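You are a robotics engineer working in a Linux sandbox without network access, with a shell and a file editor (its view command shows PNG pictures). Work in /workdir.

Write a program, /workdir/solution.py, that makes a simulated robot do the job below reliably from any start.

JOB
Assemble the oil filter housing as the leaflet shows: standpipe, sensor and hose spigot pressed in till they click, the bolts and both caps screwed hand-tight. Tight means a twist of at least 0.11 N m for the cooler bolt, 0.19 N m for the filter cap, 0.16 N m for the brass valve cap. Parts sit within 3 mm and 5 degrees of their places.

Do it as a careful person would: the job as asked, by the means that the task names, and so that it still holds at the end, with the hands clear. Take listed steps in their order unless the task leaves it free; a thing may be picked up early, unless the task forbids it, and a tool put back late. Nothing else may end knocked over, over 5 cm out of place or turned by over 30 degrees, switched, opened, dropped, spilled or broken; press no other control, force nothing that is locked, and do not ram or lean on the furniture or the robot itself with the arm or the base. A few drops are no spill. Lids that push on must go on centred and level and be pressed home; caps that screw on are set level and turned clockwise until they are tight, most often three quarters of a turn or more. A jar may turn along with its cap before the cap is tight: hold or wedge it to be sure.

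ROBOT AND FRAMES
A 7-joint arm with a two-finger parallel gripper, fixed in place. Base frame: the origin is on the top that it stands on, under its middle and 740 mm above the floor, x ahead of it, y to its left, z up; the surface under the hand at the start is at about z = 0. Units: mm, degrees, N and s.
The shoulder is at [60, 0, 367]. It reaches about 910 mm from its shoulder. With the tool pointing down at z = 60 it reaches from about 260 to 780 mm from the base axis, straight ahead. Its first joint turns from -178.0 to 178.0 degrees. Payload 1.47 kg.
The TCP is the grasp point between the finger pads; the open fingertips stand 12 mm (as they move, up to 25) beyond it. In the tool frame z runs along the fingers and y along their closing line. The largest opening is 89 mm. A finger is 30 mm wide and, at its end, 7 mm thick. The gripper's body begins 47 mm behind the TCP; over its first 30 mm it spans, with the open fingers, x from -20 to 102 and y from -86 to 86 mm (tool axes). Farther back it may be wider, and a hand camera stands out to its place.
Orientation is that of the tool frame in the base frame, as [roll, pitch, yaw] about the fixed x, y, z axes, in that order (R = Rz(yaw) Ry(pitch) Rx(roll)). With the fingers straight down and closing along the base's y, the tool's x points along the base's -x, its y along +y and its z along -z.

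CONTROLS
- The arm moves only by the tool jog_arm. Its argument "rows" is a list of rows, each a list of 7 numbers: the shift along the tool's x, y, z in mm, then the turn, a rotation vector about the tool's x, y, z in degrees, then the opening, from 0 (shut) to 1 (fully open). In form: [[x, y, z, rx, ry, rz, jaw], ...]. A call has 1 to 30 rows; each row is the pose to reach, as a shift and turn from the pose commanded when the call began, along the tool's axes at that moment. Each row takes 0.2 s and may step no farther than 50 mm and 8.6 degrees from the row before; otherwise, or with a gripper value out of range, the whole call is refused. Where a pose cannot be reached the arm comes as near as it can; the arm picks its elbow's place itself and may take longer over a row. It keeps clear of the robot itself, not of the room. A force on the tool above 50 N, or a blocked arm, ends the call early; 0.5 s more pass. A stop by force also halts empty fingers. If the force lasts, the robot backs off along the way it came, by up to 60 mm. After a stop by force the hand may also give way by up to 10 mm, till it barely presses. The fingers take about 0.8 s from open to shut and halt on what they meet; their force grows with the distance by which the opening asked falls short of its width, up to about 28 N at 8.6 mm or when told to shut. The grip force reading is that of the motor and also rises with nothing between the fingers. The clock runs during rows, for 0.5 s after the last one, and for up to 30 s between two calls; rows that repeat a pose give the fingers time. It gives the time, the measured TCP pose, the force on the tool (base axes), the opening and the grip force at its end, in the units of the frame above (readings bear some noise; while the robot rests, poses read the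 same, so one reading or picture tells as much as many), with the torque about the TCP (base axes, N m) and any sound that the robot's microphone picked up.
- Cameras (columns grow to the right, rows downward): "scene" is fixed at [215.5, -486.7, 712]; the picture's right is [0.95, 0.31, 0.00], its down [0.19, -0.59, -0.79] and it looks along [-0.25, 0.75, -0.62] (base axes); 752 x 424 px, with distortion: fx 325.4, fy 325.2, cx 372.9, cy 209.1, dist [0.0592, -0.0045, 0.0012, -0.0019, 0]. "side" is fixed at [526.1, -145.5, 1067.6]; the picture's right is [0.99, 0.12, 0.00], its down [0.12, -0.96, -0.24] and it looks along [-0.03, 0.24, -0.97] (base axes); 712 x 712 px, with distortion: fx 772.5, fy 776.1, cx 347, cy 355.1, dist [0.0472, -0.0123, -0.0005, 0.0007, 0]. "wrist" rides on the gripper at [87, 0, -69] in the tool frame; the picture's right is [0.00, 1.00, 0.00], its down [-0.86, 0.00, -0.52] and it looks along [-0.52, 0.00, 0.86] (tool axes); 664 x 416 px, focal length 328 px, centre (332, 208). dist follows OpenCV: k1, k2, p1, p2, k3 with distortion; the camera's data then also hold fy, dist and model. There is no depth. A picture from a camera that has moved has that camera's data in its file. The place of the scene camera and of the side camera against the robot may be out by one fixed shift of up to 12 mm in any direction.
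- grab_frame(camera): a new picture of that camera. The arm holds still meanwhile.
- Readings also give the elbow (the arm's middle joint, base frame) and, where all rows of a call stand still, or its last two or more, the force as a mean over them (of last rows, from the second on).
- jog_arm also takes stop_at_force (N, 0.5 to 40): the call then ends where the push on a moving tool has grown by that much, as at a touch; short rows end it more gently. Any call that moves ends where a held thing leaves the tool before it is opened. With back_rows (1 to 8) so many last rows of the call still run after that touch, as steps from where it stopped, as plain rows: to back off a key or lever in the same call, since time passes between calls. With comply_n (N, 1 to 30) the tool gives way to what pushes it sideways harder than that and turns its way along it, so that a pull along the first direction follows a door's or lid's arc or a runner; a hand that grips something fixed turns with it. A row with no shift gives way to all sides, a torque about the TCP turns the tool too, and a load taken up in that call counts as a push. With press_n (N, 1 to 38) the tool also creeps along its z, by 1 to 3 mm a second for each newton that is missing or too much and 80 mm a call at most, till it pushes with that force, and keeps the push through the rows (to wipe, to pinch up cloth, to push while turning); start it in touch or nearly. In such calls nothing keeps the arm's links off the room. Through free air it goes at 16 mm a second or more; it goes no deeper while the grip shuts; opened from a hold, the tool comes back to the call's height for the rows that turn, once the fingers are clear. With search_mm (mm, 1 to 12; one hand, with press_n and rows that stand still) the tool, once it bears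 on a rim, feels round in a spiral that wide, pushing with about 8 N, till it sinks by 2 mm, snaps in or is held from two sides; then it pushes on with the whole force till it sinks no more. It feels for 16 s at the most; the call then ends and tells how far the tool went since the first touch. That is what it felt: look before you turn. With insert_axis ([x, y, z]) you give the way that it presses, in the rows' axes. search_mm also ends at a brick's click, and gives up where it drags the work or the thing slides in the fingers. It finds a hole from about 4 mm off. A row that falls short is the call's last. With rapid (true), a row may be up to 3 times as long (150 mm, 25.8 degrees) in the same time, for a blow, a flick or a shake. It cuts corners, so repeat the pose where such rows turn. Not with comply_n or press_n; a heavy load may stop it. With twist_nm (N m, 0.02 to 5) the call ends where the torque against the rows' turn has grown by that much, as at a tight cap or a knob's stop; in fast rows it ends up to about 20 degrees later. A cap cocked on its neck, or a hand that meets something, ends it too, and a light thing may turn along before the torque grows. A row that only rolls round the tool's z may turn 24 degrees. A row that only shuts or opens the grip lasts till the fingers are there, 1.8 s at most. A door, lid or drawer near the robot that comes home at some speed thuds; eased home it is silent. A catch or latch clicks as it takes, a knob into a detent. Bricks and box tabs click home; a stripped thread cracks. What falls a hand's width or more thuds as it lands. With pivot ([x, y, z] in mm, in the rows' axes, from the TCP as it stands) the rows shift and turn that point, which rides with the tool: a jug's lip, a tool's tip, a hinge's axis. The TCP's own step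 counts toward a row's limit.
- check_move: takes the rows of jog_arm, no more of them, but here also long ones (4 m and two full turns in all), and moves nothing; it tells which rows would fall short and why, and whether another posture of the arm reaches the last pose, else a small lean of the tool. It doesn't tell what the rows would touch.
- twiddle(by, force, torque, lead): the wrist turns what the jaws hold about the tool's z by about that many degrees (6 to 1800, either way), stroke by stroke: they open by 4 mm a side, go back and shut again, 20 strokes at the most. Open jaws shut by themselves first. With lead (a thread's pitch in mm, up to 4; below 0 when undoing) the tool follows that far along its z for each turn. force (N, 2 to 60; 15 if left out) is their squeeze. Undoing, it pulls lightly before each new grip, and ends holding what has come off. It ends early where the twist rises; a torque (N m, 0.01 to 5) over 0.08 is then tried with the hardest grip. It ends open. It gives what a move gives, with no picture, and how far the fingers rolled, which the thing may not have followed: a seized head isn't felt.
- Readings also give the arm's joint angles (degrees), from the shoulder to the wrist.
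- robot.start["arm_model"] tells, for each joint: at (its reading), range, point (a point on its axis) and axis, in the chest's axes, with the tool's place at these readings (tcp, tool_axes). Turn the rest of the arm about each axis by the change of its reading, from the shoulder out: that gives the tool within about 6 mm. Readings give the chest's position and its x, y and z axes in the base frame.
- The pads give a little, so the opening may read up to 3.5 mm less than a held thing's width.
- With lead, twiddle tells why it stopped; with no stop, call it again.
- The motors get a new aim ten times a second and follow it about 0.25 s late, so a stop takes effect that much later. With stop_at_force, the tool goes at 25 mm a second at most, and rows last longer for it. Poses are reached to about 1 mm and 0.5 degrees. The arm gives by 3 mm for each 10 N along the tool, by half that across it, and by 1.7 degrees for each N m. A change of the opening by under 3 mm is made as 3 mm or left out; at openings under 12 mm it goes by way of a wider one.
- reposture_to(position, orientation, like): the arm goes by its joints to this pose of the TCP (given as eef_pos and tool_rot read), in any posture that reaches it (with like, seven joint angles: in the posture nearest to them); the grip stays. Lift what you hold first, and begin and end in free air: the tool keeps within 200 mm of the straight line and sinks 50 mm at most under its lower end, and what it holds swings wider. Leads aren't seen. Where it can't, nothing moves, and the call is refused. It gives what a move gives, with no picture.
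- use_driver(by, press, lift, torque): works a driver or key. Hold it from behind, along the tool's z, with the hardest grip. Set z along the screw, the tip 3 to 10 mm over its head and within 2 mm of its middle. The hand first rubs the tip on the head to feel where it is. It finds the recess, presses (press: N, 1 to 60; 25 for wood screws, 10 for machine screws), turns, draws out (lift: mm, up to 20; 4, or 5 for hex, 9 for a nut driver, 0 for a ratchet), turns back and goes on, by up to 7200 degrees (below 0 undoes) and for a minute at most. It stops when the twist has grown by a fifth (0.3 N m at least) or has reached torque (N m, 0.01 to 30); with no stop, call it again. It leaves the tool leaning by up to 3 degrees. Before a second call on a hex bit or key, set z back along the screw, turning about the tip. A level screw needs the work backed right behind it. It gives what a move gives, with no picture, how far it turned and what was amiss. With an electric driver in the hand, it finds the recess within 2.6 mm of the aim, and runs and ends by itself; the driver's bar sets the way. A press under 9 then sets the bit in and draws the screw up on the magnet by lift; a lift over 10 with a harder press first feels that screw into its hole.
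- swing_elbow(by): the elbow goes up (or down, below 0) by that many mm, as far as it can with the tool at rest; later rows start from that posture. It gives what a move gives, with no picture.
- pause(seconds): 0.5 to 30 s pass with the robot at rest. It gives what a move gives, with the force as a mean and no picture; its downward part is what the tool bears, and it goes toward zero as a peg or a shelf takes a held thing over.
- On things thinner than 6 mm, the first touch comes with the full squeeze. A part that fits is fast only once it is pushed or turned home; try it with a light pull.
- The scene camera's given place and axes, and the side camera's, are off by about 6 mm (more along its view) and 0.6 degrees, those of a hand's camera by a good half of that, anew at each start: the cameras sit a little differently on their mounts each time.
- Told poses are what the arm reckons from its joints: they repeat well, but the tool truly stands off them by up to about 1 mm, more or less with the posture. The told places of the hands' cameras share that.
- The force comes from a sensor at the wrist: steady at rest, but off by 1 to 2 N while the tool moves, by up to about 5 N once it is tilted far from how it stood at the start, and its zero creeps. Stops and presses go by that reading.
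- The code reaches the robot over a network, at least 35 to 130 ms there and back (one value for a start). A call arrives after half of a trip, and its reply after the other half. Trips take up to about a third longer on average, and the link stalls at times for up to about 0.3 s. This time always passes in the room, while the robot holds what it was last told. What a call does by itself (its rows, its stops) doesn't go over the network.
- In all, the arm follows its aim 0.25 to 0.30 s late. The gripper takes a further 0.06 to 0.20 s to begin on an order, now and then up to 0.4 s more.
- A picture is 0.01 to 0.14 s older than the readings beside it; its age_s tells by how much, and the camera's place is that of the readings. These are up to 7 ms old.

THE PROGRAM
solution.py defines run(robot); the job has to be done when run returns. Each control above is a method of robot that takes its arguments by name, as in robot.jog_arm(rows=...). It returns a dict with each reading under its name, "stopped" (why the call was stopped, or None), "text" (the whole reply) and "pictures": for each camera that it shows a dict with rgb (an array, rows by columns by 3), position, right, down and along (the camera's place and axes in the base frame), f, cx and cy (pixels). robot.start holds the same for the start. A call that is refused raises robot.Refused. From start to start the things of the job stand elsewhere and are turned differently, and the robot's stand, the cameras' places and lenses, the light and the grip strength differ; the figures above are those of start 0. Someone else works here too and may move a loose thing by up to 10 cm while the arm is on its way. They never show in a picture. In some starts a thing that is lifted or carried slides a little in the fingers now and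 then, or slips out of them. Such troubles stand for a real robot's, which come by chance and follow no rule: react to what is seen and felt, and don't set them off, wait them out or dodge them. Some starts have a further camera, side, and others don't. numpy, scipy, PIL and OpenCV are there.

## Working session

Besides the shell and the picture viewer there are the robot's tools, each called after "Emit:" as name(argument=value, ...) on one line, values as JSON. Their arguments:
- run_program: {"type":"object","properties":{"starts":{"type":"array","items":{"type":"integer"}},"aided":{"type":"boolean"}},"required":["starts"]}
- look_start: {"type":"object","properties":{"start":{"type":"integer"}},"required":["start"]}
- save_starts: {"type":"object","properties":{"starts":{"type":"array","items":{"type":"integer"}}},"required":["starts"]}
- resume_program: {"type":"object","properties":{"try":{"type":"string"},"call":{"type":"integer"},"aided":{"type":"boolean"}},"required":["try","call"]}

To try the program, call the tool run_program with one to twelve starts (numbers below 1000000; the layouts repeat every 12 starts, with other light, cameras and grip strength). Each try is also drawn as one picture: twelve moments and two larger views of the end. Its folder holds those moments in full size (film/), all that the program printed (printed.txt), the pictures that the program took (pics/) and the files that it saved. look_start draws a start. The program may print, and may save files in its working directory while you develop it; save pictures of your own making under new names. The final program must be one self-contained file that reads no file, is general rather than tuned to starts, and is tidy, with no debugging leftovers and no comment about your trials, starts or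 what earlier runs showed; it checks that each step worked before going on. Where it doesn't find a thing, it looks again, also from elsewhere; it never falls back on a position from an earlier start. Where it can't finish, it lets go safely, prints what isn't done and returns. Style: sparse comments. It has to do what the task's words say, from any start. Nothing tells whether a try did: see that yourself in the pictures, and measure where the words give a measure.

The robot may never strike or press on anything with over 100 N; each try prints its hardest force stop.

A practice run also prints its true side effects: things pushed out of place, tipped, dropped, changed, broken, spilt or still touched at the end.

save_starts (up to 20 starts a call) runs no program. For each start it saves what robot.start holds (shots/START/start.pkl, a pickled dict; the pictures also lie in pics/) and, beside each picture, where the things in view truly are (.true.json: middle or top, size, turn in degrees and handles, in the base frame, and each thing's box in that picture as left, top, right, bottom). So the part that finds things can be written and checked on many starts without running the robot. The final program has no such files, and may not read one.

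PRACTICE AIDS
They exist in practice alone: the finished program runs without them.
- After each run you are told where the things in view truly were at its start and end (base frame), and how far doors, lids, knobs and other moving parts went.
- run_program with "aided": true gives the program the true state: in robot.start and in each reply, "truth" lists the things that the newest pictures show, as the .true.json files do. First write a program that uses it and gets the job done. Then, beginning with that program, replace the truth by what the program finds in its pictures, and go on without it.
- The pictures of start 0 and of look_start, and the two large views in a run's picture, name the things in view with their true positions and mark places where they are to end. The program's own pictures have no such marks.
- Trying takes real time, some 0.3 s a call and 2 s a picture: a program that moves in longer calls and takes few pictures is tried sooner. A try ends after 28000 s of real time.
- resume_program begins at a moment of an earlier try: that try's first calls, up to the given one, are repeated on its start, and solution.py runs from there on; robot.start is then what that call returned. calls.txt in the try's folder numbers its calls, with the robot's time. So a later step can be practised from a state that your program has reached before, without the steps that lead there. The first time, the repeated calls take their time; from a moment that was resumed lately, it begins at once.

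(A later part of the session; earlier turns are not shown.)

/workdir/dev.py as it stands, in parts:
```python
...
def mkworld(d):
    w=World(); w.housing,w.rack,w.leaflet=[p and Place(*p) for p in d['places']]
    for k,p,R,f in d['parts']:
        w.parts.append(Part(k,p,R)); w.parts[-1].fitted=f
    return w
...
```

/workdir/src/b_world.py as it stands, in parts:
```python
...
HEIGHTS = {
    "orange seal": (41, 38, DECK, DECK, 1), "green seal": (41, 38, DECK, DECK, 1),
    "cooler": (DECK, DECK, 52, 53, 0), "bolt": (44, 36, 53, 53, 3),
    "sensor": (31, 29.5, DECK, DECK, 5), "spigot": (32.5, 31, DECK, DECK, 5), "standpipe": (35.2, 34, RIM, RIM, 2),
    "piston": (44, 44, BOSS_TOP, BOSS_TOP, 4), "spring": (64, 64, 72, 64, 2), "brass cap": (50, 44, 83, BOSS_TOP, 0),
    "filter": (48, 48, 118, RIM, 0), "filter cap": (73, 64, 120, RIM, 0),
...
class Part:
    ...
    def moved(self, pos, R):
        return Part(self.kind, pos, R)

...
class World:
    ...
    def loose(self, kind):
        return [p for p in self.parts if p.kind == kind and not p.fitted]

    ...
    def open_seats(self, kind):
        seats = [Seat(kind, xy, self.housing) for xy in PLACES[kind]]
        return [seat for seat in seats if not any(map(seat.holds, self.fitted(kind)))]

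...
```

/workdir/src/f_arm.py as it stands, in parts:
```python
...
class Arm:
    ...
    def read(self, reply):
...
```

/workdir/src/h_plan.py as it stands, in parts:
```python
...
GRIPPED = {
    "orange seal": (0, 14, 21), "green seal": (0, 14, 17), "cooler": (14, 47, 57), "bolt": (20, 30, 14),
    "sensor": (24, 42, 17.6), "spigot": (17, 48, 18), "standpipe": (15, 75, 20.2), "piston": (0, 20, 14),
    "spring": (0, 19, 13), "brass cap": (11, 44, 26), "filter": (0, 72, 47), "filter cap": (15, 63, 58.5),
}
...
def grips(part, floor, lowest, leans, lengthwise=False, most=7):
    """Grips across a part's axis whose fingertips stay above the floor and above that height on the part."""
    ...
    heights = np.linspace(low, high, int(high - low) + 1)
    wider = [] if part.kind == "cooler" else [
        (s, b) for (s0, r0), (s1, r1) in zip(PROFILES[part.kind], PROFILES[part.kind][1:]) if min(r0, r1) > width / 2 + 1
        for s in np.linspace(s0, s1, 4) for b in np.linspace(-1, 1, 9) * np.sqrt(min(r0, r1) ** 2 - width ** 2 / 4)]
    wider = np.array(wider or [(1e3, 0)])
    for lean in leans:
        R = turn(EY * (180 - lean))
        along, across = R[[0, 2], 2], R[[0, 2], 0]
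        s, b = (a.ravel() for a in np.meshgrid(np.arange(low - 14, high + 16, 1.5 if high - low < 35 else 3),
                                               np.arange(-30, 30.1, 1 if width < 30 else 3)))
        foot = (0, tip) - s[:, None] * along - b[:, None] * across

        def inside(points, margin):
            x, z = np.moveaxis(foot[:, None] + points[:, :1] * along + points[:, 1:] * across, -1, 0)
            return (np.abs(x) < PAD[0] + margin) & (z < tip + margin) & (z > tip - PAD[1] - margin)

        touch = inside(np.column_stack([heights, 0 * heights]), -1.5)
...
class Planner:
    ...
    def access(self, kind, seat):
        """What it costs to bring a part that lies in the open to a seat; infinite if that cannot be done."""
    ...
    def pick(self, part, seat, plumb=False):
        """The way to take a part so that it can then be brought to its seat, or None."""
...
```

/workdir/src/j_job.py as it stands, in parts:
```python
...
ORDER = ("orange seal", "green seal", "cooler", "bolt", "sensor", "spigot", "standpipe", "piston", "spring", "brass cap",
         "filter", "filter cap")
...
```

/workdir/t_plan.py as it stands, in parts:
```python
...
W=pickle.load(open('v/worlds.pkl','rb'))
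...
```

```bash
cd /workdir && cat src/b_world.py src/f_arm.py
```

```text
# ---------------------------------------------------------------- the things of the job

DECK = 43.7
LEDGE = 8.0
RACK_TOP = 26.0
FLANGE = 9.0
BORE = np.array([-145.0, 0.0])
BOSS = np.array([-89.0, -68.0])
BOSS_TOP = 53.0
RIM = 74.6

# Holes in the housing's frame: x, y and radius.
HOLES = {
    "orange seal": [(-32, -20, 11.4), (32, 20, 11.4)],
    "green seal": [(32, -20, 9.4), (-32, 20, 9.4)],
    "bolt": [(-66, 28, 4.4), (66, 28, 4.4), (-66, -28, 4.4), (66, -28, 4.4)],
    "sensor": [(-19, -68, 6.4)],
    "spigot": [(43, -68, 8.4)],
}

# Heights for each part: its foot when let go and when home, the mouth that it enters, and the rim
# that the fingers stay above; last, how far short of its rest it may be let go.
HEIGHTS = {
    "orange seal": (41, 38, DECK, DECK, 1), "green seal": (41, 38, DECK, DECK, 1),
    "cooler": (DECK, DECK, 52, 53, 0), "bolt": (44, 36, 53, 53, 3),
    "sensor": (31, 29.5, DECK, DECK, 5), "spigot": (32.5, 31, DECK, DECK, 5), "standpipe": (35.2, 34, RIM, RIM, 2),
    "piston": (44, 44, BOSS_TOP, BOSS_TOP, 4), "spring": (64, 64, 72, 64, 2), "brass cap": (50, 44, 83, BOSS_TOP, 0),
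    "filter": (48, 48, 118, RIM, 0), "filter cap": (73, 64, 120, RIM, 0),
}
PLACES = {**HOLES, "cooler": [(0, 0)], "standpipe": [BORE], "filter": [BORE], "filter cap": [BORE],
          "piston": [BOSS], "spring": [BOSS], "brass cap": [BOSS]}

# Where things stand in the rack's frame: x, y and the height of their foot.
RACK_SEATS = {
    "orange seal": [(0, 0, 26), (54, 0, 26)],
    "green seal": [(108, 0, 26), (162, 0, 26)],
    "piston": [(0, 104, 21)],
    "spring": [(162, 104, 21)],
    "brass cap": [(108, 156, 26)],
}

# Outlines of the round parts from foot to top: height along the axis, radius.
PROFILES = {
    "orange seal": [(0, 10.5), (14, 10.5)],
    "green seal": [(0, 8.5), (14, 8.5)],
    "bolt": [(0, 2.7), (1, 3.7), (18.8, 3.7), (18.8, 8.2), (20, 8.2), (20, 7.6), (30, 7.2)],
    "sensor": [(0, 4.3), (1.2, 5.4), (14.3, 5.4), (14.3, 11), (23.8, 11), (23.8, 9.1), (42, 8.5)],
    "spigot": [(0, 6.2), (1, 7.3), (13.7, 7.6), (13.7, 12.8), (17, 12.8), (17, 9), (48, 9)],
    "standpipe": [(0, 5.5), (1.2, 6.9), (10, 7), (10, 15), (14.3, 15), (14.3, 10.1), (75, 10.1), (84, 6.3)],
    "piston": [(0, 7), (20, 7), (20, 3.5), (28, 3.2)],
    "spring": [(0, 6.4), (19, 6.4)],
    "brass cap": [(0, 14.5), (11, 14.5), (11, 13), (44, 13)],
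    "filter": [(0, 23.5), (72, 23.5)],
    "filter cap": [(0, 28.3), (10.5, 28.3), (10.5, 32.5), (14.7, 32.5), (14.7, 29.6), (63.3, 28.8), (67.3, 23.6),
                   (67.3, 17.5), (80, 17.3)],
}
COOLER_PLATE = (78, 40)
COOLER_BLOCK = (37, 28.5)
COOLER_TOP = 47.0
LEAFLET = (420, 320)
LEAFLET_LEAN = 20.0


class Solid:
    """A box whose edges along its z are rounded; with full rounding, a cylinder."""

    def __init__(self, centre, R, half, corner=0.0):
        self.centre, self.R = np.asarray(centre, float), R
        self.half, self.corner = np.asarray(half, float), corner
        self.reach = np.abs(R) @ self.half

    def distance(self, points):
        d = np.abs((points - self.centre) @ self.R) - self.half
        x, y, z = d[..., 0] + self.corner, d[..., 1] + self.corner, d[..., 2]
        side = np.hypot(np.maximum(x, 0), np.maximum(y, 0)) + np.minimum(np.maximum(x, y), 0) - self.corner
        return np.hypot(np.maximum(side, 0), np.maximum(z, 0)) + np.minimum(np.maximum(side, z), 0)


def block(place, low, high, corner=0.0):
    low, high = np.array(low, float), np.array(high, float)
    return Solid(place.at((low + high) / 2), place.R, (high - low) / 2, corner)


def pillar(place, xy, radius, low, high):
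    return Solid(place.at([xy[0], xy[1], (low + high) / 2]), place.R, (radius, radius, (high - low) / 2), radius)


def clearance(points, radii, solids, limit=30.0):
    """How far each ball stands off the solids and the bench, up to the limit."""
    flat = points.reshape(-1, 3)
    radii = np.broadcast_to(radii, points.shape[:-1]).ravel()
    out = np.minimum(limit, flat[:, 2] - radii)
    span = radii + limit
    low, high = (flat - span[:, None]).min(0), (flat + span[:, None]).max(0)
    x, y, z = flat.T.copy()
    for s in solids:
        if (s.centre - s.reach > high).any() or (s.centre + s.reach < low).any():
            continue
        i = np.flatnonzero(np.abs(z - s.centre[2]) < span + s.reach[2])
        i = i[(np.abs(x[i] - s.centre[0]) < span[i] + s.reach[0]) & (np.abs(y[i] - s.centre[1]) < span[i] + s.reach[1])]
        if len(i):
            out[i] = np.minimum(out[i], s.distance(flat[i]) - radii[i])
    return out.reshape(points.shape[:-1])


def hidden(points, eye, solids, start=2.0):
    """Which points the solids hide from the eye."""
    flat = points.reshape(-1, 3)
    out = np.zeros(len(flat), bool)
    for s in solids:
        o, d = (flat - s.centre) @ s.R, (eye - flat) @ s.R
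        length = norm(d)
        d = d / length[:, None] + 1e-9
        a, b = (-s.half - o) / d, (s.half - o) / d
        near, far = np.maximum(np.minimum(a, b).max(1), start), np.minimum(np.maximum(a, b).min(1), length)
        i = np.flatnonzero((near < far) & ~out)
        if len(i):
            t = near[i, None] + (far - near)[i, None] * np.linspace(0.04, 0.96, 9)
            out[i] = s.distance(flat[i, None] + t[..., None] * (d[i] @ s.R.T)[:, None]).min(1) < -0.3
    return out.reshape(points.shape[:-1])


class Part:
    """A part with the middle of its foot at pos; the z of R points to its top."""

    def __init__(self, kind, pos, R):
        self.kind, self.pos, self.R = kind, np.array(pos, float), R
        self.fitted = False
        self.score = 0.0
        self.views = []
        self.inspected = False
        self.misses = self.setbacks = 0

    @property
    def axis(self):
        return self.R[:, 2]

    @property
    def lying(self):
        return abs(self.axis[2]) < 0.7

    @property
    def length(self):
        return COOLER_TOP if self.kind == "cooler" else PROFILES[self.kind][-1][0]

    @property
    def radius(self):
        return 85.0 if self.kind == "cooler" else max(r for _, r in PROFILES[self.kind])

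    @property
    def middle(self):
        return self.pos + self.axis * self.length / 2

    def moved(self, pos, R):
        return Part(self.kind, pos, R)

    def solids(self):
        if self.kind == "cooler":
            return [Solid(self.pos + self.axis * FLANGE / 2, self.R, (*COOLER_PLATE, FLANGE / 2), 9),
                    Solid(self.middle, self.R, (*COOLER_BLOCK, COOLER_TOP / 2), 9)]
        out = []
        for (s0, r0), (s1, r1) in zip(PROFILES[self.kind], PROFILES[self.kind][1:]):
            if s1 > s0:
                r = (r0 + r1) / 2
                out.append(Solid(self.pos + self.axis * (s0 + s1) / 2, self.R, (r, r, (s1 - s0) / 2), r))
        return out

    def balls(self):
        """Balls that stand for the part while it is carried: x, y, z, radius in its own frame."""
        if self.kind == "cooler":
            return np.array([(x, y, 4.5, 4.5) for x in np.linspace(-74, 74, 11) for y in np.linspace(-36, 36, 6)])
        out = []
        for s in Part(self.kind, (0, 0, 0), np.eye(3)).solids():
            r, z, h = s.half[0], s.centre[2], s.half[2]
            size = min(r, h, 6.0)
            for level in np.linspace(z - h + size, z + h - size, int(np.ceil(h / size / 1.5))):
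                around = ring(10 if r > 12 else 6) * (r - size) if r > size + 0.5 else np.zeros((1, 3))
                out += [(x, y, level, size) for x, y, _ in around]
        return np.array(out)


class Seat:
    """Where a part goes in the housing."""

    def __init__(self, kind, xy, housing):
        rest, _, self.mouth, self.rim, self.least = HEIGHTS[kind]
        self.part = Part(kind, housing.at((xy[0], xy[1], rest)), housing.R)
        self.round = kind != "cooler"

    def holds(self, part):
        return part.axis[2] > 0.9 and norm((part.pos - self.part.pos)[:2]) < 4 and abs(part.pos[2] - self.part.pos[2]) < 12


BASE = Place((0, 0), 0)
STAND = [
    block(BASE, (-138, -128, 68), (140, 216, 101)),
    pillar(BASE, (0, 0), 128, 0, 70),
    pillar(BASE, (-92, 172), 29, 100, 1400),
    pillar(BASE, (-92, 172), 44, 100, 118),
]
COLUMN = pillar(BASE, (60, 0), 52, 100, 330)
HEADROOM = 76.0
BLANKET = block(BASE, (-2000, -2000, -10), (2000, 2000, HEADROOM))


class World:
    """What is known of the bench."""

    def __init__(self):
        self.housing = self.rack = self.leaflet = None
        self.parts = []

    def instead(self, part, other):
        """A copy in which another part takes the place of this one."""
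        world = copy.copy(self)
        world.parts = [other if p is part else p for p in self.parts]
        return world

    def loose(self, kind):
        return [p for p in self.parts if p.kind == kind and not p.fitted]

    def fitted(self, kind):
        return [p for p in self.parts if p.kind == kind and p.fitted]

    def open_seats(self, kind):
        seats = [Seat(kind, xy, self.housing) for xy in PLACES[kind]]
        return [seat for seat in seats if not any(map(seat.holds, self.fitted(kind)))]

    def housing_solids(self, cup=True):
        h = self.housing
        out = [block(h, (-203, -98, 0), (97, 58, LEDGE), 6),
               block(h, (-124, -42, 0), (81, 42, DECK), 10),
               block(h, (-108, -89, 0), (63, -20, DECK), 12),
               pillar(h, BORE, 39, 0, DECK),
               pillar(h, BOSS, 10.5, DECK, BOSS_TOP)]
        out += [pillar(h, xy, 5.5, LEDGE, 12) for xy in itertools.product((-193, 87), (-88, 48))]
        return out + [pillar(h, BORE, 33.5, DECK, RIM)] * cup

    def room(self):
        out = list(STAND)
        if self.housing is None:
            return out
        out.append(block(self.housing, (-2000, 440, -100), (2000, 900, 2000)))
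        if self.leaflet is None:
            return out + [block(self.housing, (-400, 130, 0), (260, 440, 150)),
                          block(self.housing, (-400, 180, 0), (260, 440, 310))]
        R = self.leaflet.R @ turn(-EX * LEAFLET_LEAN)
        w, h = LEAFLET[0] / 2 + 5, LEAFLET[1] / 2
        return out + [Solid(self.leaflet.origin + R @ (0, 6, h), R, (w, 10, h + 4)),
                      block(self.leaflet, (-w, 55, 0), (w, 215, 150))]

    def solids(self, without=(), cup=True):
        out = self.room()
        if self.housing is not None:
            out += self.housing_solids(cup)
        if self.rack is not None:
            out.append(block(self.rack, (-27, -27, 0), (189, 183, RACK_TOP), 3))
        for part in self.parts:
            if not any(part is w for w in without):
                out += part.solids()
        return out

    def floor(self, point):
        """The height of the fixed surface under a point."""
        tops = [0.0]
        fixed = self.housing_solids(False)[:4] + [block(self.rack, (-27, -27, 0), (189, 183, RACK_TOP))]
        for s in fixed + [s for cooler in self.fitted("cooler") for s in cooler.solids()]:
            if s.distance(np.array([point[0], point[1], s.centre[2]])) < 0:
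                tops.append(s.centre[2] + s.half[2])
        return max(tops)


# ---------------------------------------------------------------- driving the arm

class Arm:
    """The robot, with its last readings and the pose it was last told."""

    def __init__(self, robot, world):
        self.robot, self.world = robot, world
        self.rng = np.random.default_rng(1)
        self.mount = np.zeros(6)
        self.load = None
        self.read(robot.start)
        self.aim = (self.p, self.R)
        self.opening = self.gap

    def read(self, reply):
        self.reply = reply
        self.p = np.array(reply["eef_pos"], float)
        self.R = Rotation.from_euler("xyz", reply["tool_rot"], degrees=True).as_matrix()
        self.q = np.array(reply["joint angles"], float)
        self.gap = float(reply["finger_gap"])
        self.force = np.array(reply["contact_force"], float)
        return reply

    def call(self, name, **arguments):
        try:
            reply = self.read(getattr(self.robot, name)(**arguments))
        except self.robot.Refused as refusal:
            raise Failed(f"{name} was refused: {refusal}")
        trace(self, name, arguments)  #DBG
        if self.load is not None and ("left the tool" in (reply["stopped"] or "") or self.gap < self.opening + 0.4):
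            self.aim = (self.p, self.R)
            raise Dropped(f"the {self.load.kind} slipped out of the fingers")
        return reply

    def jog(self, poses, **options):
        """Run one row for each pose. Returns why the arm stopped early, or None."""
        p0, R0 = self.aim
        jaw = float(np.clip(self.opening / OPEN, 0, 1))
        rows = [[*map(float, R0.T @ (p - p0)), *map(float, turn_of(R0.T @ R)), jaw] for p, R in poses]
        stopped = self.call("jog_arm", rows=rows, **options)["stopped"]
        lost = stopped or "press_n" in options or norm(self.p - poses[-1][0]) > 14
        self.aim = (self.p, self.R) if lost else poses[-1]
        return stopped

    def slide(self, p, R=None, step=25.0, rest=0, **options):
        """Move the tool along a straight line."""
        p0, R0 = self.aim
        spin = np.zeros(3) if R is None else turn_of(R @ R0.T)
        count = int(np.clip(np.ceil(max(norm(p - p0) / step, norm(spin) / 6)), 1, 30 - rest))
        poses = [(p0 + (p - p0) * s, turn(spin * s) @ R0) for s in np.arange(1, count + 1) / count]
        return self.jog(poses + poses[-1:] * rest, **options)

    def lower(self, p, step, force=5.0):
        """Move along a line until something is touched. Tells whether it was."""
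        while norm(p - self.aim[0]) > step * 28:
            if self.slide(self.aim[0] + unit(p - self.aim[0]) * step * 25, step=step, stop_at_force=force):
                return True
        return bool(self.slide(p, step=step, rest=1, stop_at_force=force))

    def back_out(self, move):
        """Leave the way that a move came in."""
        start = move.points[-1]
        offset = (self.aim[0] - start) * (1, 1, 0) if norm((self.aim[0] - start)[:2]) < 8 else 0
        for point, step in zip(move.points[-2::-1], (6, 15, 25)):
            if point[2] > self.aim[0][2] + 1:
                self.slide(point + offset, step=step)

    def set_gap(self, gap):
        self.opening = float(np.clip(gap, 0, OPEN))
        self.jog([self.aim] * 3)

    def hand(self):
        return hand_balls(self.gap, self.load)

    def hop(self, q):
        p, R = (a[0] for a in tool_pose(q))
        orientation = Rotation.from_matrix(R @ turn((0.003, 0.004, 0))).as_euler("xyz", degrees=True)
        stopped = self.call("reposture_to", position=p.tolist(), orientation=orientation.tolist(), like=q.tolist())["stopped"]
        self.aim = (self.p, self.R) if stopped else (p, R)
        if stopped:
            raise Failed(f"the arm was stopped on its way: {stopped}")

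    def go(self, goal):
        """Go to a posture by short joint moves round whatever is known to be in the way."""
        for attempt in range(4):
            router = Router(self.world.solids(), self.hand(), self.rng)
            router.MARGIN = (16.0, 24.0, 10.0, 16.0)[attempt]
            path = router.route(self.q, goal)
            if path is None:
                if attempt >= 2:
                    break
                continue
            try:
                for q in self.stages(path, 1.0 if attempt == 0 else 0.5):
                    self.hop(q)
                    if apart(self.q, q) > 45:
                        break
                else:
                    return
            except Failed as trouble:
                print("  route:", trouble)  #DBG
                if isinstance(trouble, Dropped) or "refused" not in str(trouble):
                    raise
        raise Failed("there is no free way for the arm")

    @staticmethod
    def stages(path, scale):
        """Cut a path into hops so short that the arm goes them as planned."""
        for a, b in zip(path, path[1:]):
            for count in range(1, 20):
                q = a + np.linspace(0, 1, 2 * count + 1)[:, None] * (b - a)
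                p = tool_pose(q)[0]
                bow = norm(p[1::2] - (p[:-1:2] + p[2::2]) / 2).max()
                if np.abs((b - a) * (1, 1, 1, 1, 0.8, 1, 0.5)).max() / count < 50 * scale and bow < 35 * scale:
                    break
            yield from q[2::2]

    def view(self, camera="wrist"):
        reply = self.robot.grab_frame(camera=camera)
        view = self.make_view(reply["pictures"][camera], camera)
        keep_view(self, view, reply["pictures"][camera], camera)  #DBG
        return view

    def make_view(self, picture, camera):
        if camera != "wrist":
            return View(picture)
        view = View(picture, self.mount)
        R = view.told_axes @ CAMERA_AXES.T
        view.tool = (self.p, self.R)
        for x, y, z, r in finger_balls(self.gap):
            centre = view.told + R @ ((x, y, z) - CAMERA_AT)
            depth = (centre - view.eye) @ view.axes[:, 2]
            if depth > 25:
                size = (r + 2.2) * view.focal[0] / depth * norm(centre - view.eye) / depth
                cv2.circle(view.free, tuple(int(c) for c in view.project(centre).round()), int(size), 0, -1)
        return view

    def look(self, target, distance, slants=(0, 15, 30), prefer=None, avoid=(), upper=25.0):
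        """Take a picture of a point from about that distance, as nearly from the first slant as may be.

        prefer rates the camera's axes; avoid holds views whose line of sight is not to be repeated.
        """
        solids = self.world.solids()
        poses, costs = [], []
        for slant, scale in itertools.product(slants, (1.0, 1.25, 1.6)):
            for bearing in range(0, 360, 30) if slant else (0,):
                sight = -heading(bearing, 90 - slant)
                eye = target - sight * distance * scale
                if hidden(target[None], eye, solids + [COLUMN], upper)[0]:
                    continue
                again = sum(3 * max(0.0, 1 - angle(sight, target - v.eye) / 30) for v in avoid)
                for roll in range(0, 360, 30):
                    axes = frame(sight, heading(roll)) @ turn(-EX * 6)
                    R = axes @ CAMERA_AXES.T
                    poses.append((eye - R @ CAMERA_AT, R))
                    costs.append(abs(slant - slants[0]) / 14 + (scale - 1) * 4 + again + (prefer(axes) if prefer else 0))
        if not poses:
            raise Failed("there is no line of sight")
        p, R = (np.array(a) for a in zip(*poses))
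        q, cost = postures(p, R, 8.0)
        cost = cost + travel(self.q, q) / 90
        pick = cost.argmin(1)
        q, cost = q[np.arange(len(p)), pick], cost.min(1) + costs
        order = np.argsort(cost)[:np.isfinite(cost).sum()]
        tries = 0
        for i in range(0, len(order), 30):
            some = order[i:i + 30]
            for j in some[arm_clearance(q[some], solids + [BLANKET], self.hand()) > 12]:
                try:
                    self.go(q[j])
                    return self.view()
                except Failed:
                    tries += 1
                    if tries > 3:
                        raise
        raise Failed("there is no place to look from")
```

```bash
cd /workdir && cat src/g_find.py t_seq.py src/y_debug.py
```

```text
# ---------------------------------------------------------------- looking for things

NEEDED = {"cooler": 1, "filter cap": 1, "filter": 1, "standpipe": 1, "brass cap": 1, "sensor": 1, "orange seal": 2,
          "green seal": 2, "spring": 1, "spigot": 1, "piston": 1, "bolt": 4}


class Scout:
    """Keeps the world's picture of the bench up to date."""

    def __init__(self, arm, world):
        self.arm, self.world = arm, world
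        self.look = arm.look
        self.hints, self.ghosts = [], []

    def find_station(self):
        """Find the rack, the housing and the leaflet, and calibrate the hand camera."""
        arm, world = self.arm, self.world
        views = []
        for rack in self.rack_guesses():
            world.rack, world.housing = rack, Place(rack.at([-160, 85, 0]), rack.yaw)
            try:
                views = [self.look(world.housing.at([60, 0, 30]), 420, upper=120)]
            except Failed:
                continue
            score, housing = spot_housing(views[0], world.housing)
            if score > 0.7:
                break
        else:
            raise Failed("the housing was not found")
        quality, pos, R = register(views[0], housing_outline(), housing, 8, (0, -2, 2), [])
        world.housing = housing = Place(pos[:2], yaw_of(R[:, 0]))
        views.append(self.look(housing.at([-60, 115, 10]), 430, (30, 15, 45), upper=120,
                               prefer=lambda axes: 2 * (1 - abs(axes[:, 0] @ housing.R[:, 0]))))
        world.leaflet = find_leaflet(views, housing, world.housing_solids() + STAND)
        close = []
        for slants in ((0, 15, 30), (35, 25, 15), (35, 25, 15), (35, 25, 15), (10, 25, 0)):
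            close.append(self.look(housing.at([-15, -20, DECK]), 225, slants, avoid=close,
                                   prefer=lambda axes: sum(2 * max(0, axes[:, 0] @ v.axes[:, 0]) ** 2 for v in close)))
        arm.mount, world.housing = calibrate(close, housing, world.housing_solids()[-1:])
        views += close + [self.look(world.rack.at([81, 78, RACK_TOP]), 270)]
        for view in views:
            view.remount(arm.mount)
        quality, world.rack = fit_rack(views, world.rack, world.housing_solids() + STAND, 40)
        say("station", world.housing.origin, world.housing.yaw, "rack", round(quality, 2))  #DBG
        return views

    def rack_guesses(self):
        """Where the rack may be: first by the fixed cameras, then by a look round with the hand."""
        pictures = self.arm.robot.start["pictures"]
        for camera in sorted(pictures):
            score, place = spot_rack(self.arm.make_view(pictures[camera], camera))
            if score > 0.7:
                yield place
        for bearing in (0, 45, 90, -45, -90):
            self.world.rack = self.world.housing = None
            try:
                views = [self.look(heading(bearing) * 520, 620, (15, 30), upper=120), self.arm.view("scene")]
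            except Failed:
                continue
            for view in views:
                score, place = spot_rack(view)
                if score > 0.6:
                    yield place

    def missing(self, kinds):
        return [k for k in kinds if sum(p.kind == k for p in self.world.parts) < NEEDED[k]]

    def around(self, part):
        return [s for s in self.world.solids([part]) if s.distance(part.middle) < 250]

    def weigh(self, part, views, solids=None, least=0.5):
        """Fit a part to the nearest of the pictures that should show it."""
        solids = self.around(part) if solids is None else solids
        views = sorted(views, key=lambda v: norm(v.eye - part.middle))
        views = [v for v in views if norm(v.eye - part.middle) < 480 and v.shows(v.project(part.middle), -20)
                 and rating(v, part, solids)[1] > least][:5]
        if not views:
            return part.moved(part.pos, part.R)
        stereo = max(angle(a.eye - part.middle, b.eye - part.middle) for a in views for b in views) > 20
        found = refine(views, part, solids, 2.5 if stereo else 0.7, 9 if part.lying and stereo else 0.1)
        rested = self.rested(found)
        if rested is not None:
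            found = refine(views, rested, solids, 0.05, 0.1, (2, 1.5, 1.2))
        found.views = views
        return found

    def rested(self, part):
        """A lying part put down exactly on the level floor that it nearly rests on, or None."""
        floors = {self.world.floor(part.pos + part.axis * s) for s in np.linspace(0, part.length, 4)}
        rise = 90 - angle(part.axis, UP)
        if not part.lying or len(floors) > 1 or (part.kind != "bolt" and abs(rise - LYING[part.kind]) > 5):
            return None
        R = frame(heading(yaw_of(part.axis), rise if part.kind == "bolt" else LYING[part.kind]), UP)
        rested = resting(part.kind, part.middle, part.length / 2, R, floors.pop())
        return rested if abs(rested.middle[2] - part.middle[2]) < 2.5 else None

    def plausible(self, part):
        """Whether a part could lie there: in nothing else, on something, and not ruled out before."""
        balls = part.balls()
        room = clearance(balls[:, :3] @ part.R.T + part.pos, balls[:, 3], self.world.solids([part], cup=False))
        return (-7.0 if part.kind in ("piston", "spring") else -3.5) < room.min() < 4.5 and self.trusted(part)

    def trusted(self, part):
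        return sum(g.kind == part.kind and norm(g.middle - part.middle) < 10 for g in self.ghosts) < 2

    def examine(self, part, count=2, views=()):
        """Add pictures of a part from near, from across its axis if it lies."""
        across, views = np.cross(UP, part.axis), list(views)
        for _ in range(count):
            try:
                views.append(self.look(part.middle, 205 + part.radius, (25, 10, 38), avoid=views, upper=part.radius + 3,
                                       prefer=lambda axes: 2.5 * (across @ across * 0.42 - abs(axes[:, 2] @ across))))
            except Failed:
                break
        return views

    def match(self, part, views):
        """The best fit to these pictures near a part's pose."""
        solids, guesses = self.around(part), [part]
        for view in views:
            guesses.append(search(view, part, 6, solids))
        if part.kind == "bolt" and part.lying:
            for rise, flip in ((15, 0), (-15, 0), (0, 180)):
                R = frame(heading(yaw_of(part.axis) + flip, rise), UP)
                guesses.append(search(views[0], part.moved(part.middle - R[:, 2] * part.length / 2, R), 6, solids))
        return max((self.weigh(guess, views, solids) for guess in guesses), key=lambda p: p.score)

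    def inspect(self, part):
        """Look at a known part again. Tells whether it is still there, and brings its pose up to date."""
        views = self.examine(part, 1 + part.lying)
        if not views:
            return True
        found = self.match(part, views)
        if found.score < 0.75:
            views = self.examine(part, 1, views)
            found = self.match(part, views)
        say("inspected", part.kind, round(found.score, 2), found.middle - part.middle, "rise", round(90 - angle(found.axis, UP)), off_truth(self.arm, found))  #DBG
        if found.score < (0.53 if norm(found.middle - part.middle) < 2.5 else 0.62):
            return False
        part.pos, part.R, part.score, part.views = found.pos, found.R, found.score, found.views
        return True

    def confirm(self, part, view):
        """Check a part in a picture taken just before the grip, and refine its pose."""
        solids = self.around(part)
        if rating(view, part, solids)[1] < 0.45:
            say("confirm: not in view")  #DBG
            return True
        guesses = [part, search(view, part, 5, solids)]
        found = max((refine([view], guess, solids, 0.05) for guess in guesses), key=lambda p: p.score)
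        say("confirm", part.kind, round(found.score, 2), found.middle - part.middle, round(angle(found.axis, part.axis), 1))  #DBG
        if found.score < 0.5 or (part.lying and norm(found.middle - part.middle) > 3):
            return False
        if part.lying or part.kind == "cooler":
            found = refine([view] + part.views[:2], part if part.lying else found, solids, 0.05, 0.1, (2.5, 1.5, 1.2))
        part.pos, part.R = found.pos, found.R
        return True

    def lose(self, part, where=None):
        """Forget where a part is, but for a place to begin looking."""
        self.world.parts = [p for p in self.world.parts if p is not part]
        self.hints.append((part.kind, part.middle if where is None else where))

    def doubt(self, part):
        """Forget a part that was not where it seemed to be; the second time, that place is ruled out."""
        self.ghosts.append(part)
        self.lose(part)

    def locate(self, kind):
        """The loose parts of a kind, at least one; whatever has been lost is looked for first."""
        for attempt in range(5):
            for part in self.world.loose(kind):
                if not part.inspected:
                    part.inspected = self.inspect(part)
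                    if not part.inspected:
                        self.lose(part)
            while self.hints:
                lost, where = self.hints.pop()
                self.survey([lost], [], where * (1, 1, 0), 140, True)
            if not self.world.loose(kind):
                self.survey([kind], [], unusual=True)
            if self.world.loose(kind) and all(p.inspected for p in self.world.loose(kind)):
                return self.world.loose(kind)
            if attempt and not self.world.loose(kind):
                break
        raise Failed(f"no {kind} was found")

    def take_stock(self, views):
        """Find all parts: first those that stand in the rack, then the rest."""
        for kind, seats in RACK_SEATS.items():
            for seat in seats:
                found = self.weigh(Part(kind, self.world.rack.at(seat), np.eye(3)), views)
                if found.score > 0.74 and norm(found.pos - self.world.rack.at(seat)) < 5:
                    self.accept(found)
        self.survey(list(NEEDED), views)

    def accept(self, part, inspected=False):
        say("found", part.kind, round(part.score, 2), len(part.views), part.middle, off_truth(self.arm, part))  #DBG
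        part.inspected = inspected or (not part.lying and part.kind != "cooler")
        self.world.parts.append(part)

    def survey(self, kinds, views, centre=None, reach=640, unusual=False):
        """Look over the bench, or round a point, until all parts of these kinds are known."""
        world = self.world
        cells, worth = self.cells(centre, reach)
        patience = 10 if centre is None else 3
        centre = world.housing.origin if centre is None else centre
        views, done, leads, doubtful = list(views), 0, [], []
        for _ in range(45):
            for view in views[done:]:
                worth *= np.where(self.covered(view, cells), 0.12, 1.0)
                for kind in self.missing(kinds) * unusual:
                    self.find_seated(kind, views)
                for kind in self.missing(kinds):
                    leads = self.sift(leads + candidates(view, kind, world, centre, reach, unusual), views, kind)
            done = len(views)
            if not self.missing(kinds):
                return
            leads = [p for p in leads if p.kind in self.missing(kinds) and self.plausible(p)
                     and all(p.kind != d.kind or norm(p.middle - d.middle) > 10 for d in doubtful)]
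            best = max(leads, key=lambda p: p.score, default=None)
            density = np.exp(-(norm(cells[:, None] - cells) / 110) ** 2) @ worth * np.sqrt(worth)
            if best is not None and patience and best.score > (0.7 if density.max() > 0.8 else 0.56):
                leads.remove(best)
                close = self.examine(best)
                views += close
                found = self.match(best, close) if close else best
                say("examined", found.kind, round(best.score, 2), round(found.score, 2), found.middle)  #DBG
                if found.score > 0.72 and self.plausible(found):
                    self.accept(found, True)
                else:
                    doubtful += [found, best.moved(best.pos, best.R)]
                    patience -= 1
            elif density.max() > 0.12:
                target = cells[density.argmax()]
                worth[norm(cells - target) < 40] *= 0.3
                try:
                    views.append(self.look(target, min(330, 200 + reach / 2), upper=3))
                except Failed:
                    worth[norm(cells - target) < 70] = 0
            else:
                break
        for part in sorted(doubtful, key=lambda p: -p.score):
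            if part.score > (0.58 if reach > 300 else 0.66) and self.missing([part.kind]) and self.plausible(part):
                self.accept(part, True)

    def find_seated(self, kind, views):
        """Look whether a part stands in one of the seats that should be empty."""
        for seat in self.world.open_seats(kind):
            part = seat.part
            if not any(map(seat.holds, self.world.loose(kind))) and any(norm(v.eye - part.middle) < 330 and rating(v, part, self.around(part))[1] > 0.3 for v in views):
                found = self.weigh(part, views, least=0.3)
                say("seat", kind, round(found.score, 2), found.pos - part.pos)  #DBG
                if found.score > 0.7 and norm(found.pos - part.pos) < 3 and self.trusted(found):
                    self.accept(found, True)

    def sift(self, leads, views, kind):
        """Weigh the new leads of a kind against all pictures, and take the sure ones as found."""
        keep = [p for p in leads if p.kind != kind]
        for part in sorted((p for p in leads if p.kind == kind), key=lambda p: -p.score):
            if part.score < 0.5 or any(p.kind == kind and norm(p.middle - part.middle) < 4 and p.axis @ part.axis > 0.9 for p in keep):
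                continue
            if not part.views:
                part = self.weigh(part, views)
            if part.score < 0.5 or not self.plausible(part):
                continue
            if part.score > (0.8 if len(part.views) > 1 else 0.88) and self.missing([kind]):
                self.accept(part)
            else:
                keep.append(part)
        return keep

    def cells(self, centre, reach):
        """Points where a part could lie, and how much each is worth a look."""
        world = self.world
        if centre is None:
            local = level_grid((-570, -360), (541, 361), 30, 0).reshape(-1, 3)
            cells, spread = world.housing.at(local), norm(local / (470, 290, 1))
        else:
            cells = level_grid(centre - reach, centre + reach + 1, 25, 0).reshape(-1, 3)
            spread = norm((cells - centre)[:, :2]) / reach * 1.25
        cells[:, 2] = [world.floor(c) + 10 for c in cells]
        keep = (clearance(cells, 0.0, world.solids()) > 4) & (spread < 1.35) & (norm(cells - SHOULDER) < 1050)
        if world.leaflet is not None:
            x, y, _ = world.leaflet.local(cells).T
            keep &= (y < 0) | (np.abs(x) > LEAFLET[0] / 2)
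        return cells[keep], np.exp(-spread[keep] ** 4)

    def covered(self, view, cells):
        around = cells[:, None] + ring(4) * 14
        seen = view.shows(view.project(around), 12).all(1) & (norm(cells - view.eye) < 430)
        if seen.any():
            solids = self.world.solids()
            inside = clearance(around[seen], 0.0, solids) < 2
            seen[seen] = (~hidden(around[seen], view.eye, solids) | inside).all(1)
        return seen
exec(open('/workdir/t_plan.py').read().split("if __name__")[0])
def one(L):
    w=mkworld(W[L]); job=Job.__new__(Job); job.world=w; job.arm=FakeArm; pl=job.planner=Planner(FakeArm,w); out=[]; T=time.process_time()
    class S:
        ghosts=[]
        def locate(k): return w.loose(k)
        def lose(p): w.parts.remove(p)
        doubt=lose
    job.scout=S
    globals()['say']=lambda *a:None
    def take(part,move,seated=False):
        w.parts.remove(part); job.taken=(part,move); out.append(f'{part.kind[:3]+part.kind[-2:]}:{move.cost:.0f}'); return move.grip
    def insert(grip,seat):
        assert pl.place(grip,seat); p=seat.part.moved(seat.part.pos,seat.part.R); w.parts.append(p); return p
    def fasten(p):
        k=p.kind
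        try:
            if k in THREADS: m,arc=pl.overhead(p,p.pos[2]+THREADS[k][3],THREADS[k][2]+12,True); out[-1]+=f'(s{m.cost:.0f},j{m.q[6]:.0f},a{arc})'
            elif k in SEALS: m,_=pl.overhead(p,DECK+1.5,GRIPPED[k][2]+8); out[-1]+=f'(p{m.cost:.0f})'
            elif k in PRESSES: m,_=pl.overhead(p,HEIGHTS[k][1]+p.length-1,0.); out[-1]+=f'(p{m.cost:.0f})'
        except Failed: out[-1]+='(NO OVERHEAD)'
        p.fitted=True; p.pos[2]=HEIGHTS[k][1]
    def put_down(seats):
        m=pl.lay_down(*job.taken,seats); h=m.grip.held; p=h.moved(m.points[-1]+m.R@h.pos,m.R@h.R)
        w.parts.append(resting(p.kind,p.middle,p.length/2,frame(heading(yaw_of(p.axis),LYING[p.kind]),UP),0)); out[-1]+='>'
    def drag(p,m,shift):
        q=resting(p.kind,p.middle+shift,p.length/2,p.R,w.floor(p.middle+shift)); p.pos=q.pos; out.append(f'DRAG {p.kind} {w.housing.R.T@shift} tilt {angle(m.R[:,2],-UP):.0f}')
    job.take,job.insert,job.fasten,job.put_down,job.drag=take,insert,fasten,put_down,drag
    for kind in ORDER:
        for i in range(14):
            if not w.open_seats(kind): break
            try: job.advance(kind)
            except Failed as e: out.append(f'FAIL {kind} {e}'); break
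    return f'{L} ({time.process_time()-T:.0f}s) '+' '.join(out)
if __name__=='__main__':
    from multiprocessing import Pool
    for l in Pool(2).imap(one,[int(a) for a in sys.argv[1:]] or range(12)): print(l,flush=True)
import pickle, time  #DBG
np.set_printoptions(precision=2, suppress=True, linewidth=170)  #DBG
KEPT = []; T0 = time.time()  #DBG
TRACE = open("trace.txt", "w")  #DBG
COUNT = [0]  #DBG
def trace(arm, name, arguments):  #DBG
    r = arm.reply; COUNT[0] += 1  #DBG
    a = {k: v for k, v in arguments.items() if k not in ("rows", "position", "orientation", "like")}  #DBG
    extra = [l for l in r["text"].split("\n") if not l.startswith(("t:", "eef_pos", "tool_rot", "contact_force", "moment", "finger_", "joint", "elbow", "chest", "stop", "truth"))]  #DBG
    dev = f"dev {np.abs(arm.q - arguments['like']).max():.0f}" if "like" in arguments else (np.array(arguments["rows"][-1]), len(arguments["rows"])) if "rows" in arguments else ""  #DBG
    if "like" in arguments and np.abs(arm.q - arguments["like"]).max() > 9: print("   DEVIATED", COUNT[0], "from", getattr(arm, "last_q", None), "like", np.array(arguments["like"]), "got", arm.q, file=TRACE)  #DBG
    arm.last_q = arm.q  #DBG
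    with open("state.pkl", "ab") as f: pickle.dump(dict(call=COUNT[0], mount=arm.mount, opening=arm.opening, load=arm.load and (arm.load.kind, arm.load.pos, arm.load.R), places=[w and (w.origin, w.yaw) for w in (arm.world.housing, arm.world.rack, arm.world.leaflet)], parts=[(w.kind, w.pos, w.R, w.fitted) for w in arm.world.parts]), f)  #DBG
    print(COUNT[0], r["t"], f"w{time.time() - T0:.0f}", name[:7], dev, a, "p", arm.p, "F", arm.force, "M", r["moment"], "gap", arm.gap, r["finger_force"], (r["stopped"] or "")[:110], " | ".join(extra), file=TRACE, flush=True)  #DBG
def keep_view(arm, view, picture, camera):  #DBG
    COUNT[0] += 1  #DBG
    view.number = len(KEPT); KEPT.append(COUNT[0])  #DBG
    print(COUNT[0], "picture", view.number, camera, file=TRACE, flush=True)  #DBG
    with open("views.pkl", "ab") as f:  #DBG
        pickle.dump(dict(call=COUNT[0], camera=camera, picture={**picture, "rgb": cv2.imencode(".png", picture["rgb"])[1]}, p=arm.p, R=arm.R, gap=arm.gap, q=arm.q, mount=arm.mount, load=arm.load and (arm.load.kind, arm.load.pos, arm.load.R), places=[w and (w.origin, w.yaw) for w in (arm.world.housing, arm.world.rack, arm.world.leaflet)], parts=[(w.kind, w.pos, w.R, w.fitted) for w in arm.world.parts], truth=arm.reply.get("truth")), f)  #DBG
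def say(*words):  #DBG
    print("##", f"[{COUNT[0]}]", *words, file=TRACE, flush=True)  #DBG
def restore(job, run, call):  #DBG
    import glob  #DBG
    folder = glob.glob(f"/workdir/runs/{run}*")[0]; d = None  #DBG
    for name in ("views.pkl", "state.pkl"):  #DBG
        try:  #DBG
            with open(f"{folder}/{name}", "rb") as f:  #DBG
                while True:  #DBG
                    e = pickle.load(f)  #DBG
                    if e["call"] <= call + 1 and (d is None or e["call"] >= d["call"]): d = e  #DBG
        except (EOFError, FileNotFoundError): pass  #DBG
    w, arm = job.world, job.arm; COUNT[0] = call  #DBG
    w.housing, w.rack, w.leaflet = [p and Place(*p) for p in d["places"]]; arm.mount = d["mount"]  #DBG
    for k, p, R, fitted in d["parts"]: w.parts.append(Part(k, p, R)); w.parts[-1].fitted = fitted  #DBG
    arm.load = d["load"] and Part(*d["load"]); arm.opening = d.get("opening", arm.gap)  #DBG
NAMES={'cooler bolt':'bolt','white standpipe':'standpipe','oil pressure sensor':'sensor','filter cap':'filter cap','oil filter':'filter','new oil cooler':'cooler','large orange seal':'orange seal','small green seal':'green seal','valve piston':'piston','valve spring':'spring','brass valve cap':'brass cap','hose spigot':'spigot'}  #DBG
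def off_truth(arm, part):  #DBG
    T = [t for t in arm.reply.get("truth") or [] if NAMES.get(t["name"]) == part.kind]  #DBG
    if not T: return ""  #DBG
    t = min(T, key=lambda t: norm(part.middle - t["centre"]))  #DBG
    return f"<truth {(t['centre'] - part.middle).round(1).tolist()} tilt {t.get('tilt')}>"  #DBG
def resume(job):  #DBG
    import os  #DBG
    if os.path.exists("/workdir/resume.txt") and job.arm.reply["t"] > 5:  #DBG
        run, call = open("/workdir/resume.txt").read().split(); restore(job, run, int(call))  #DBG
def check_hold(job, seat):  #DBG
    arm, held = job.arm, job.arm.load; view = arm.view()  #DBG
    def pose_of(x):  #DBG
        R = arm.R @ turn(EY * x[3]) @ held.R  #DBG
        return arm.p + arm.R @ (held.middle + x[:3]) - R[:, 2] * held.length / 2, R  #DBG
    x = fit_outline([view], outline_of(held.kind), pose_of, (1.5, 0.4, 1.5, 4), (4, 2.5, 1.5, 1.2))  #DBG
    arm.jog([arm.aim])  #DBG
    say("in hand", x.round(1), np.round(rating(view, held.moved(*pose_of(x * 0)), []), 2), np.round(rating(view, held.moved(*pose_of(x)), []), 2), off_truth(arm, held.moved(*pose_of(x * 0))))  #DBG
```

```bash
cd /workdir && cat t_plan.py | head -40; cat > t_tmp.py <<'EOF'
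exec(open('/workdir/t_plan.py').read().split("if __name__")[0])
w=mkworld(W[5]); pl=Planner(FakeArm,w)
for kind in ORDER[:3]:
    for p,s in zip(w.loose(kind), w.open_seats(kind)):
        w.parts.remove(p); q=s.part.moved(s.part.pos,s.part.R); q.fitted=True; q.pos[2]=HEIGHTS[kind][1]; w.parts.append(q)
seats=w.open_seats('bolt')
print([round(pl.access('bolt',s),1) for s in seats])
for st in seats[1:]:
    part=st.part.moved(st.part.pos,st.part.R); w.parts.append(part)
    seat=seats[0]
    free = seat.rim + 1.2 - seat.part.pos[2]
    floor=w.floor(part.pos + part.axis * np.mean(GRIPPED[part.kind][:2]))
    G=grips(part,floor,(free-seat.least,free),(0,))
    print('floor',floor,len(G),[ (g.held.pos.round(1),round(g.cost,1)) for g in G])
    for pl_ in (True,False):
        m=pl.pick(part,seat,pl_); print(pl_, m and (m.cost, m.grip.held.pos, m.grip.held.axis))
    w.parts.remove(part)
EOF
OMP_NUM_THREADS=1 python3 t_tmp.py
```

```text
exec(open('/workdir/dev.py').read())
W=pickle.load(open('v/worlds.pkl','rb'))
class FakeArm: q=np.array([20,0,0,110,0,70,0.]); rng=np.random.default_rng(0)
def lean(m): return round(angle(m.grip.held.axis,-UP))
def one(L):
    w=mkworld(W[L]); pl=Planner(FakeArm,w); out=[]; T=time.process_time()
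    for kind in ('orange seal','green seal','cooler','bolt','sensor','spigot','standpipe','piston','spring','brass cap','filter','filter cap'):
        seats=seats_of(w,kind); parts=w.loose(kind); row=[]
        for part in parts:
            ms=[pl.pick(part,s) for s in (seats if kind=='bolt' else seats[:1])]
            row.append('/'.join(f'{m.cost:.0f}@{lean(m)}' if m else '--' for m in ms))
        out.append(f'{kind[:3]+kind[-2:]} '+' '.join(row))
        for part,seat in zip(parts,seats):
            w.parts.remove(part); seat.part.fitted=True; seat.part.pos[2]=HEIGHTS[kind][1]; w.parts.append(seat.part)
    return f'{L} ({time.process_time()-T:.0f}s) '+' | '.join(out)
if __name__=='__main__':
    from multiprocessing import Pool
    for l in Pool(2).imap(one,[int(a) for a in sys.argv[1:]] or range(12)): print(l,flush=True)
[inf, np.float64(4.2), np.float64(3.5), np.float64(4.3)]
floor 52.7 0 []
True None
False (np.float64(3.0199523194951383), array([ 5.66,  0.  , 46.77]), array([-0.21,  0.  , -0.98]))
floor 52.7 0 []
True None
False (np.float64(3.0304147098515877), array([ 5.66,  0.  , 46.77]), array([-0.21,  0.  , -0.98]))
floor 52.7 0 []
True None
False (np.float64(3.0131823934957995), array([ 5.66,  0.  , 46.77]), array([-0.21,  0.  , -0.98]))
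```

```bash
cd /workdir && sed -i 's/np.arange(low - 14, high + 16, 1.5/np.arange(low - 13.5, high + 16, 1.5/' src/h_plan.py && export OMP_NUM_THREADS=1 && python3 t_tmp.py && time python3 t_seq.py
```

```text
[inf, inf, inf, inf]
floor 52.7 7 [(array([-0. ,  0. , 46.5]), np.float64(1.8)), (array([-4. ,  0. , 46.5]), np.float64(1.9)), (array([ 4. ,  0. , 46.5]), np.float64(1.9)), (array([-8. ,  0. , 46.5]), np.float64(2.0)), (array([ 8. ,  0. , 46.5]), np.float64(2.0)), (array([-12. ,   0. ,  46.5]), np.float64(2.1)), (array([12. ,  0. , 46.5]), np.float64(2.1))]
True (np.float64(2.051870603717249), array([-0.  ,  0.  , 46.47]), array([ 0.,  0., -1.]))
False (np.float64(2.051870603717249), array([-0.  ,  0.  , 46.47]), array([ 0.,  0., -1.]))
floor 52.7 7 [(array([-0. ,  0. , 46.5]), np.float64(1.8)), (array([-4. ,  0. , 46.5]), np.float64(1.9)), (array([ 4. ,  0. , 46.5]), np.float64(1.9)), (array([-8. ,  0. , 46.5]), np.float64(2.0)), (array([ 8. ,  0. , 46.5]), np.float64(2.0)), (array([-12. ,   0. ,  46.5]), np.float64(2.1)), (array([12. ,  0. , 46.5]), np.float64(2.1))]
True (np.float64(2.051118287535847), array([-0.  ,  0.  , 46.47]), array([ 0.,  0., -1.]))
False (np.float64(2.051118287535847), array([-0.  ,  0.  , 46.47]), array([ 0.,  0., -1.]))
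floor 52.7 7 [(array([-0. ,  0. , 46.5]), np.float64(1.8)), (array([-4. ,  0. , 46.5]), np.float64(1.9)), (array([ 4. ,  0. , 46.5]), np.float64(1.9)), (array([-8. ,  0. , 46.5]), np.float64(2.0)), (array([ 8. ,  0. , 46.5]), np.float64(2.0)), (array([-12. ,   0. ,  46.5]), np.float64(2.1)), (array([12. ,  0. , 46.5]), np.float64(2.1))]
True (np.float64(2.0513235842482755), array([-0.  ,  0.  , 46.47]), array([ 0.,  0., -1.]))
False (np.float64(2.0513235842482755), array([-0.  ,  0.  , 46.47]), array([ 0.,  0., -1.]))
0 (43s) oraal:4(p2) oraal:4(p2) greal:3(p2) greal:4(p2) cooer:0 bollt:2> bollt:2> bollt:2> bollt:2> bollt:2> bollt:2> bollt:2> bollt:3> bollt:3> bollt:2> bollt:2> bollt:2> bollt:2> bollt:2> senor:3> senor:5(p0) DRAG spigot [-20.35  45.67   0.  ] tilt 39 spiot:4> spiot:3(p0) stape:5(p1) pison:3(p1) sprng:3 braap:1(s1,j-20,a360) filer:1(p1) filap:1(s1,j-15,a360)
1 (40s) oraal:4(p2) oraal:4(p2) greal:3(p2) greal:3(p2) cooer:3 bollt:2> bollt:2> bollt:2> bollt:2> bollt:2> bollt:3> bollt:2> bollt:2> bollt:3> bollt:2> bollt:2> bollt:2> bollt:2> bollt:2> senor:6(p1) spiot:3> spiot:3(p1) stape:4(p1) pison:3(p1) sprng:3 braap:1(s2,j-14,a360) filer:1(p1) filap:1(s2,j-20,a360)
2 (42s) oraal:4(p2) oraal:4(p2) greal:3(p2) greal:4(p2) cooer:3 bollt:2> bollt:2> bollt:2> bollt:2> bollt:2> bollt:2> bollt:2> bollt:2> bollt:2> bollt:2> bollt:2> bollt:2> bollt:2> bollt:2> senor:5(p0) spiot:4> spiot:3(p0) stape:4> stape:4(p1) pison:3(p0) sprng:3 braap:1(s1,j-21,a360) filer:1(p1) filap:3(s1,j-21,a360)
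3 (45s) oraal:4(p2) oraal:4(p2) greal:3(p2) greal:3(p2) cooer:1 bollt:2> bollt:2> bollt:2> bollt:2> bollt:3> bollt:3> bollt:2> bollt:2> bollt:2> bollt:2> bollt:2> bollt:2> bollt:2> bollt:2> senor:3> senor:5(p1) spiot:7(p1) stape:5(p1) pison:3(p1) sprng:2 braap:1(s2,j-20,a360) filer:1(p1) filap:3(s2,j-21,a360)
4 (53s) oraal:4(p2) oraal:4(p2) greal:3(p2) greal:3(p2) cooer:0 bollt:2> bollt:3> bollt:3> bollt:3> bollt:2> bollt:2> bollt:3> bollt:2> bollt:2> bollt:2> bollt:2> bollt:2> bollt:2> bollt:2> senor:3> senor:5(p0) spiot:2> spiot:4(p0) stape:4(p1) pison:3(p1) sprng:3 braap:1(s1,j-22,a360) filer:1(p1) filap:2(s1,j-19,a360)
5 (39s) oraal:4(p2) oraal:4(p2) greal:3(p2) greal:3(p2) cooer:1 bollt:2> bollt:2> bollt:3> bollt:2> bollt:2> bollt:2> bollt:2> bollt:2> bollt:2> bollt:2> bollt:2> bollt:2> bollt:2> bollt:2> senor:2> senor:5(p1) spiot:4(p0) stape:5(p1) pison:3(p1) sprng:2 braap:1(s2,j-28,a360) filer:1(p1) filap:1(s1,j-22,a360)
6 (41s) oraal:4(p2) oraal:4(p2) greal:3(p2) greal:3(p2) cooer:3 bollt:3> bollt:3> bollt:2> bollt:2> bollt:2> bollt:2> bollt:2> bollt:3> bollt:3> bollt:2> bollt:2> bollt:2> bollt:2> bollt:2> senor:2> senor:5(p1) spiot:4(p1) stape:5(p2) pison:4(p2) sprng:3 braap:1(s3,j-13,a360) filer:1(p2) filap:1(s3,j-21,a360)
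7 (48s) oraal:4(p2) oraal:4(p2) greal:3(p2) greal:3(p2) cooer:1 bollt:3> bollt:3> bollt:2> bollt:2> bollt:3> bollt:2> bollt:3> bollt:3> bollt:3> bollt:2> bollt:3> bollt:2> bollt:3> bollt:3> senor:2> senor:5(p1) spiot:4(p0) stape:3> stape:4(p2) pison:3(p1) sprng:3 braap:1(s2,j-17,a360) filer:1(p2) filap:1(s2,j-21,a360)
8 (47s) oraal:4(p2) oraal:4(p2) greal:3(p2) greal:3(p2) cooer:1 bollt:3> bollt:2> bollt:2> bollt:2> bollt:2> bollt:3> bollt:2> bollt:2> bollt:3> bollt:2> bollt:2> bollt:2> bollt:3> bollt:3> senor:6(p1) spiot:3> spiot:4(p1) stape:2> stape:4(p3) pison:3(p2) sprng:3 braap:1(s3,j0,a360) filer:2(p4) filap:3(s7,j-21,a90)
9 (48s) oraal:4(p2) oraal:4(p2) greal:3(p2) greal:3(p2) cooer:2 bollt:2> bollt:2> bollt:3> bollt:2> bollt:2> bollt:2> bollt:2> bollt:2> bollt:2> bollt:2> bollt:2> bollt:2> bollt:2> bollt:2> senor:3> senor:5(p0) spiot:3> spiot:3(p0) stape:4> stape:4(p1) pison:3(p1) sprng:3 braap:0(s1,j-21,a360) filer:1(p1) filap:2> filap:1(s1,j-29,a360)
10 (41s) oraal:4(p2) oraal:4(p2) greal:3(p2) greal:3(p2) cooer:0 bollt:3> bollt:2> bollt:2> bollt:2> bollt:2> bollt:2> bollt:3> bollt:3> bollt:2> bollt:2> bollt:2> bollt:2> bollt:2> bollt:2> senor:5(p1) spiot:3> spiot:4(p1) stape:7(p1) pison:4(p2) sprng:3 braap:1(s7,j6,a70) filer:1(p1) filap:3(s2,j-25,a360)
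11 (55s) oraal:4(p2) oraal:4(p2) greal:3(p2) greal:4(p2) cooer:1 bollt:3> bollt:3> bollt:2> bollt:3> bollt:2> bollt:2> bollt:3> bollt:2> bollt:2> bollt:2> bollt:2> bollt:3> bollt:3> bollt:2> senor:2> senor:5(p0) spiot:4(p0) stape:5(p0) pison:3(p0) sprng:3 braap:1(s1,j-25,a360) filer:1(p0) filap:1(s1,j-9,a360)
real	4m47.451s
user	8m55.165s
sys	0m6.826s
```

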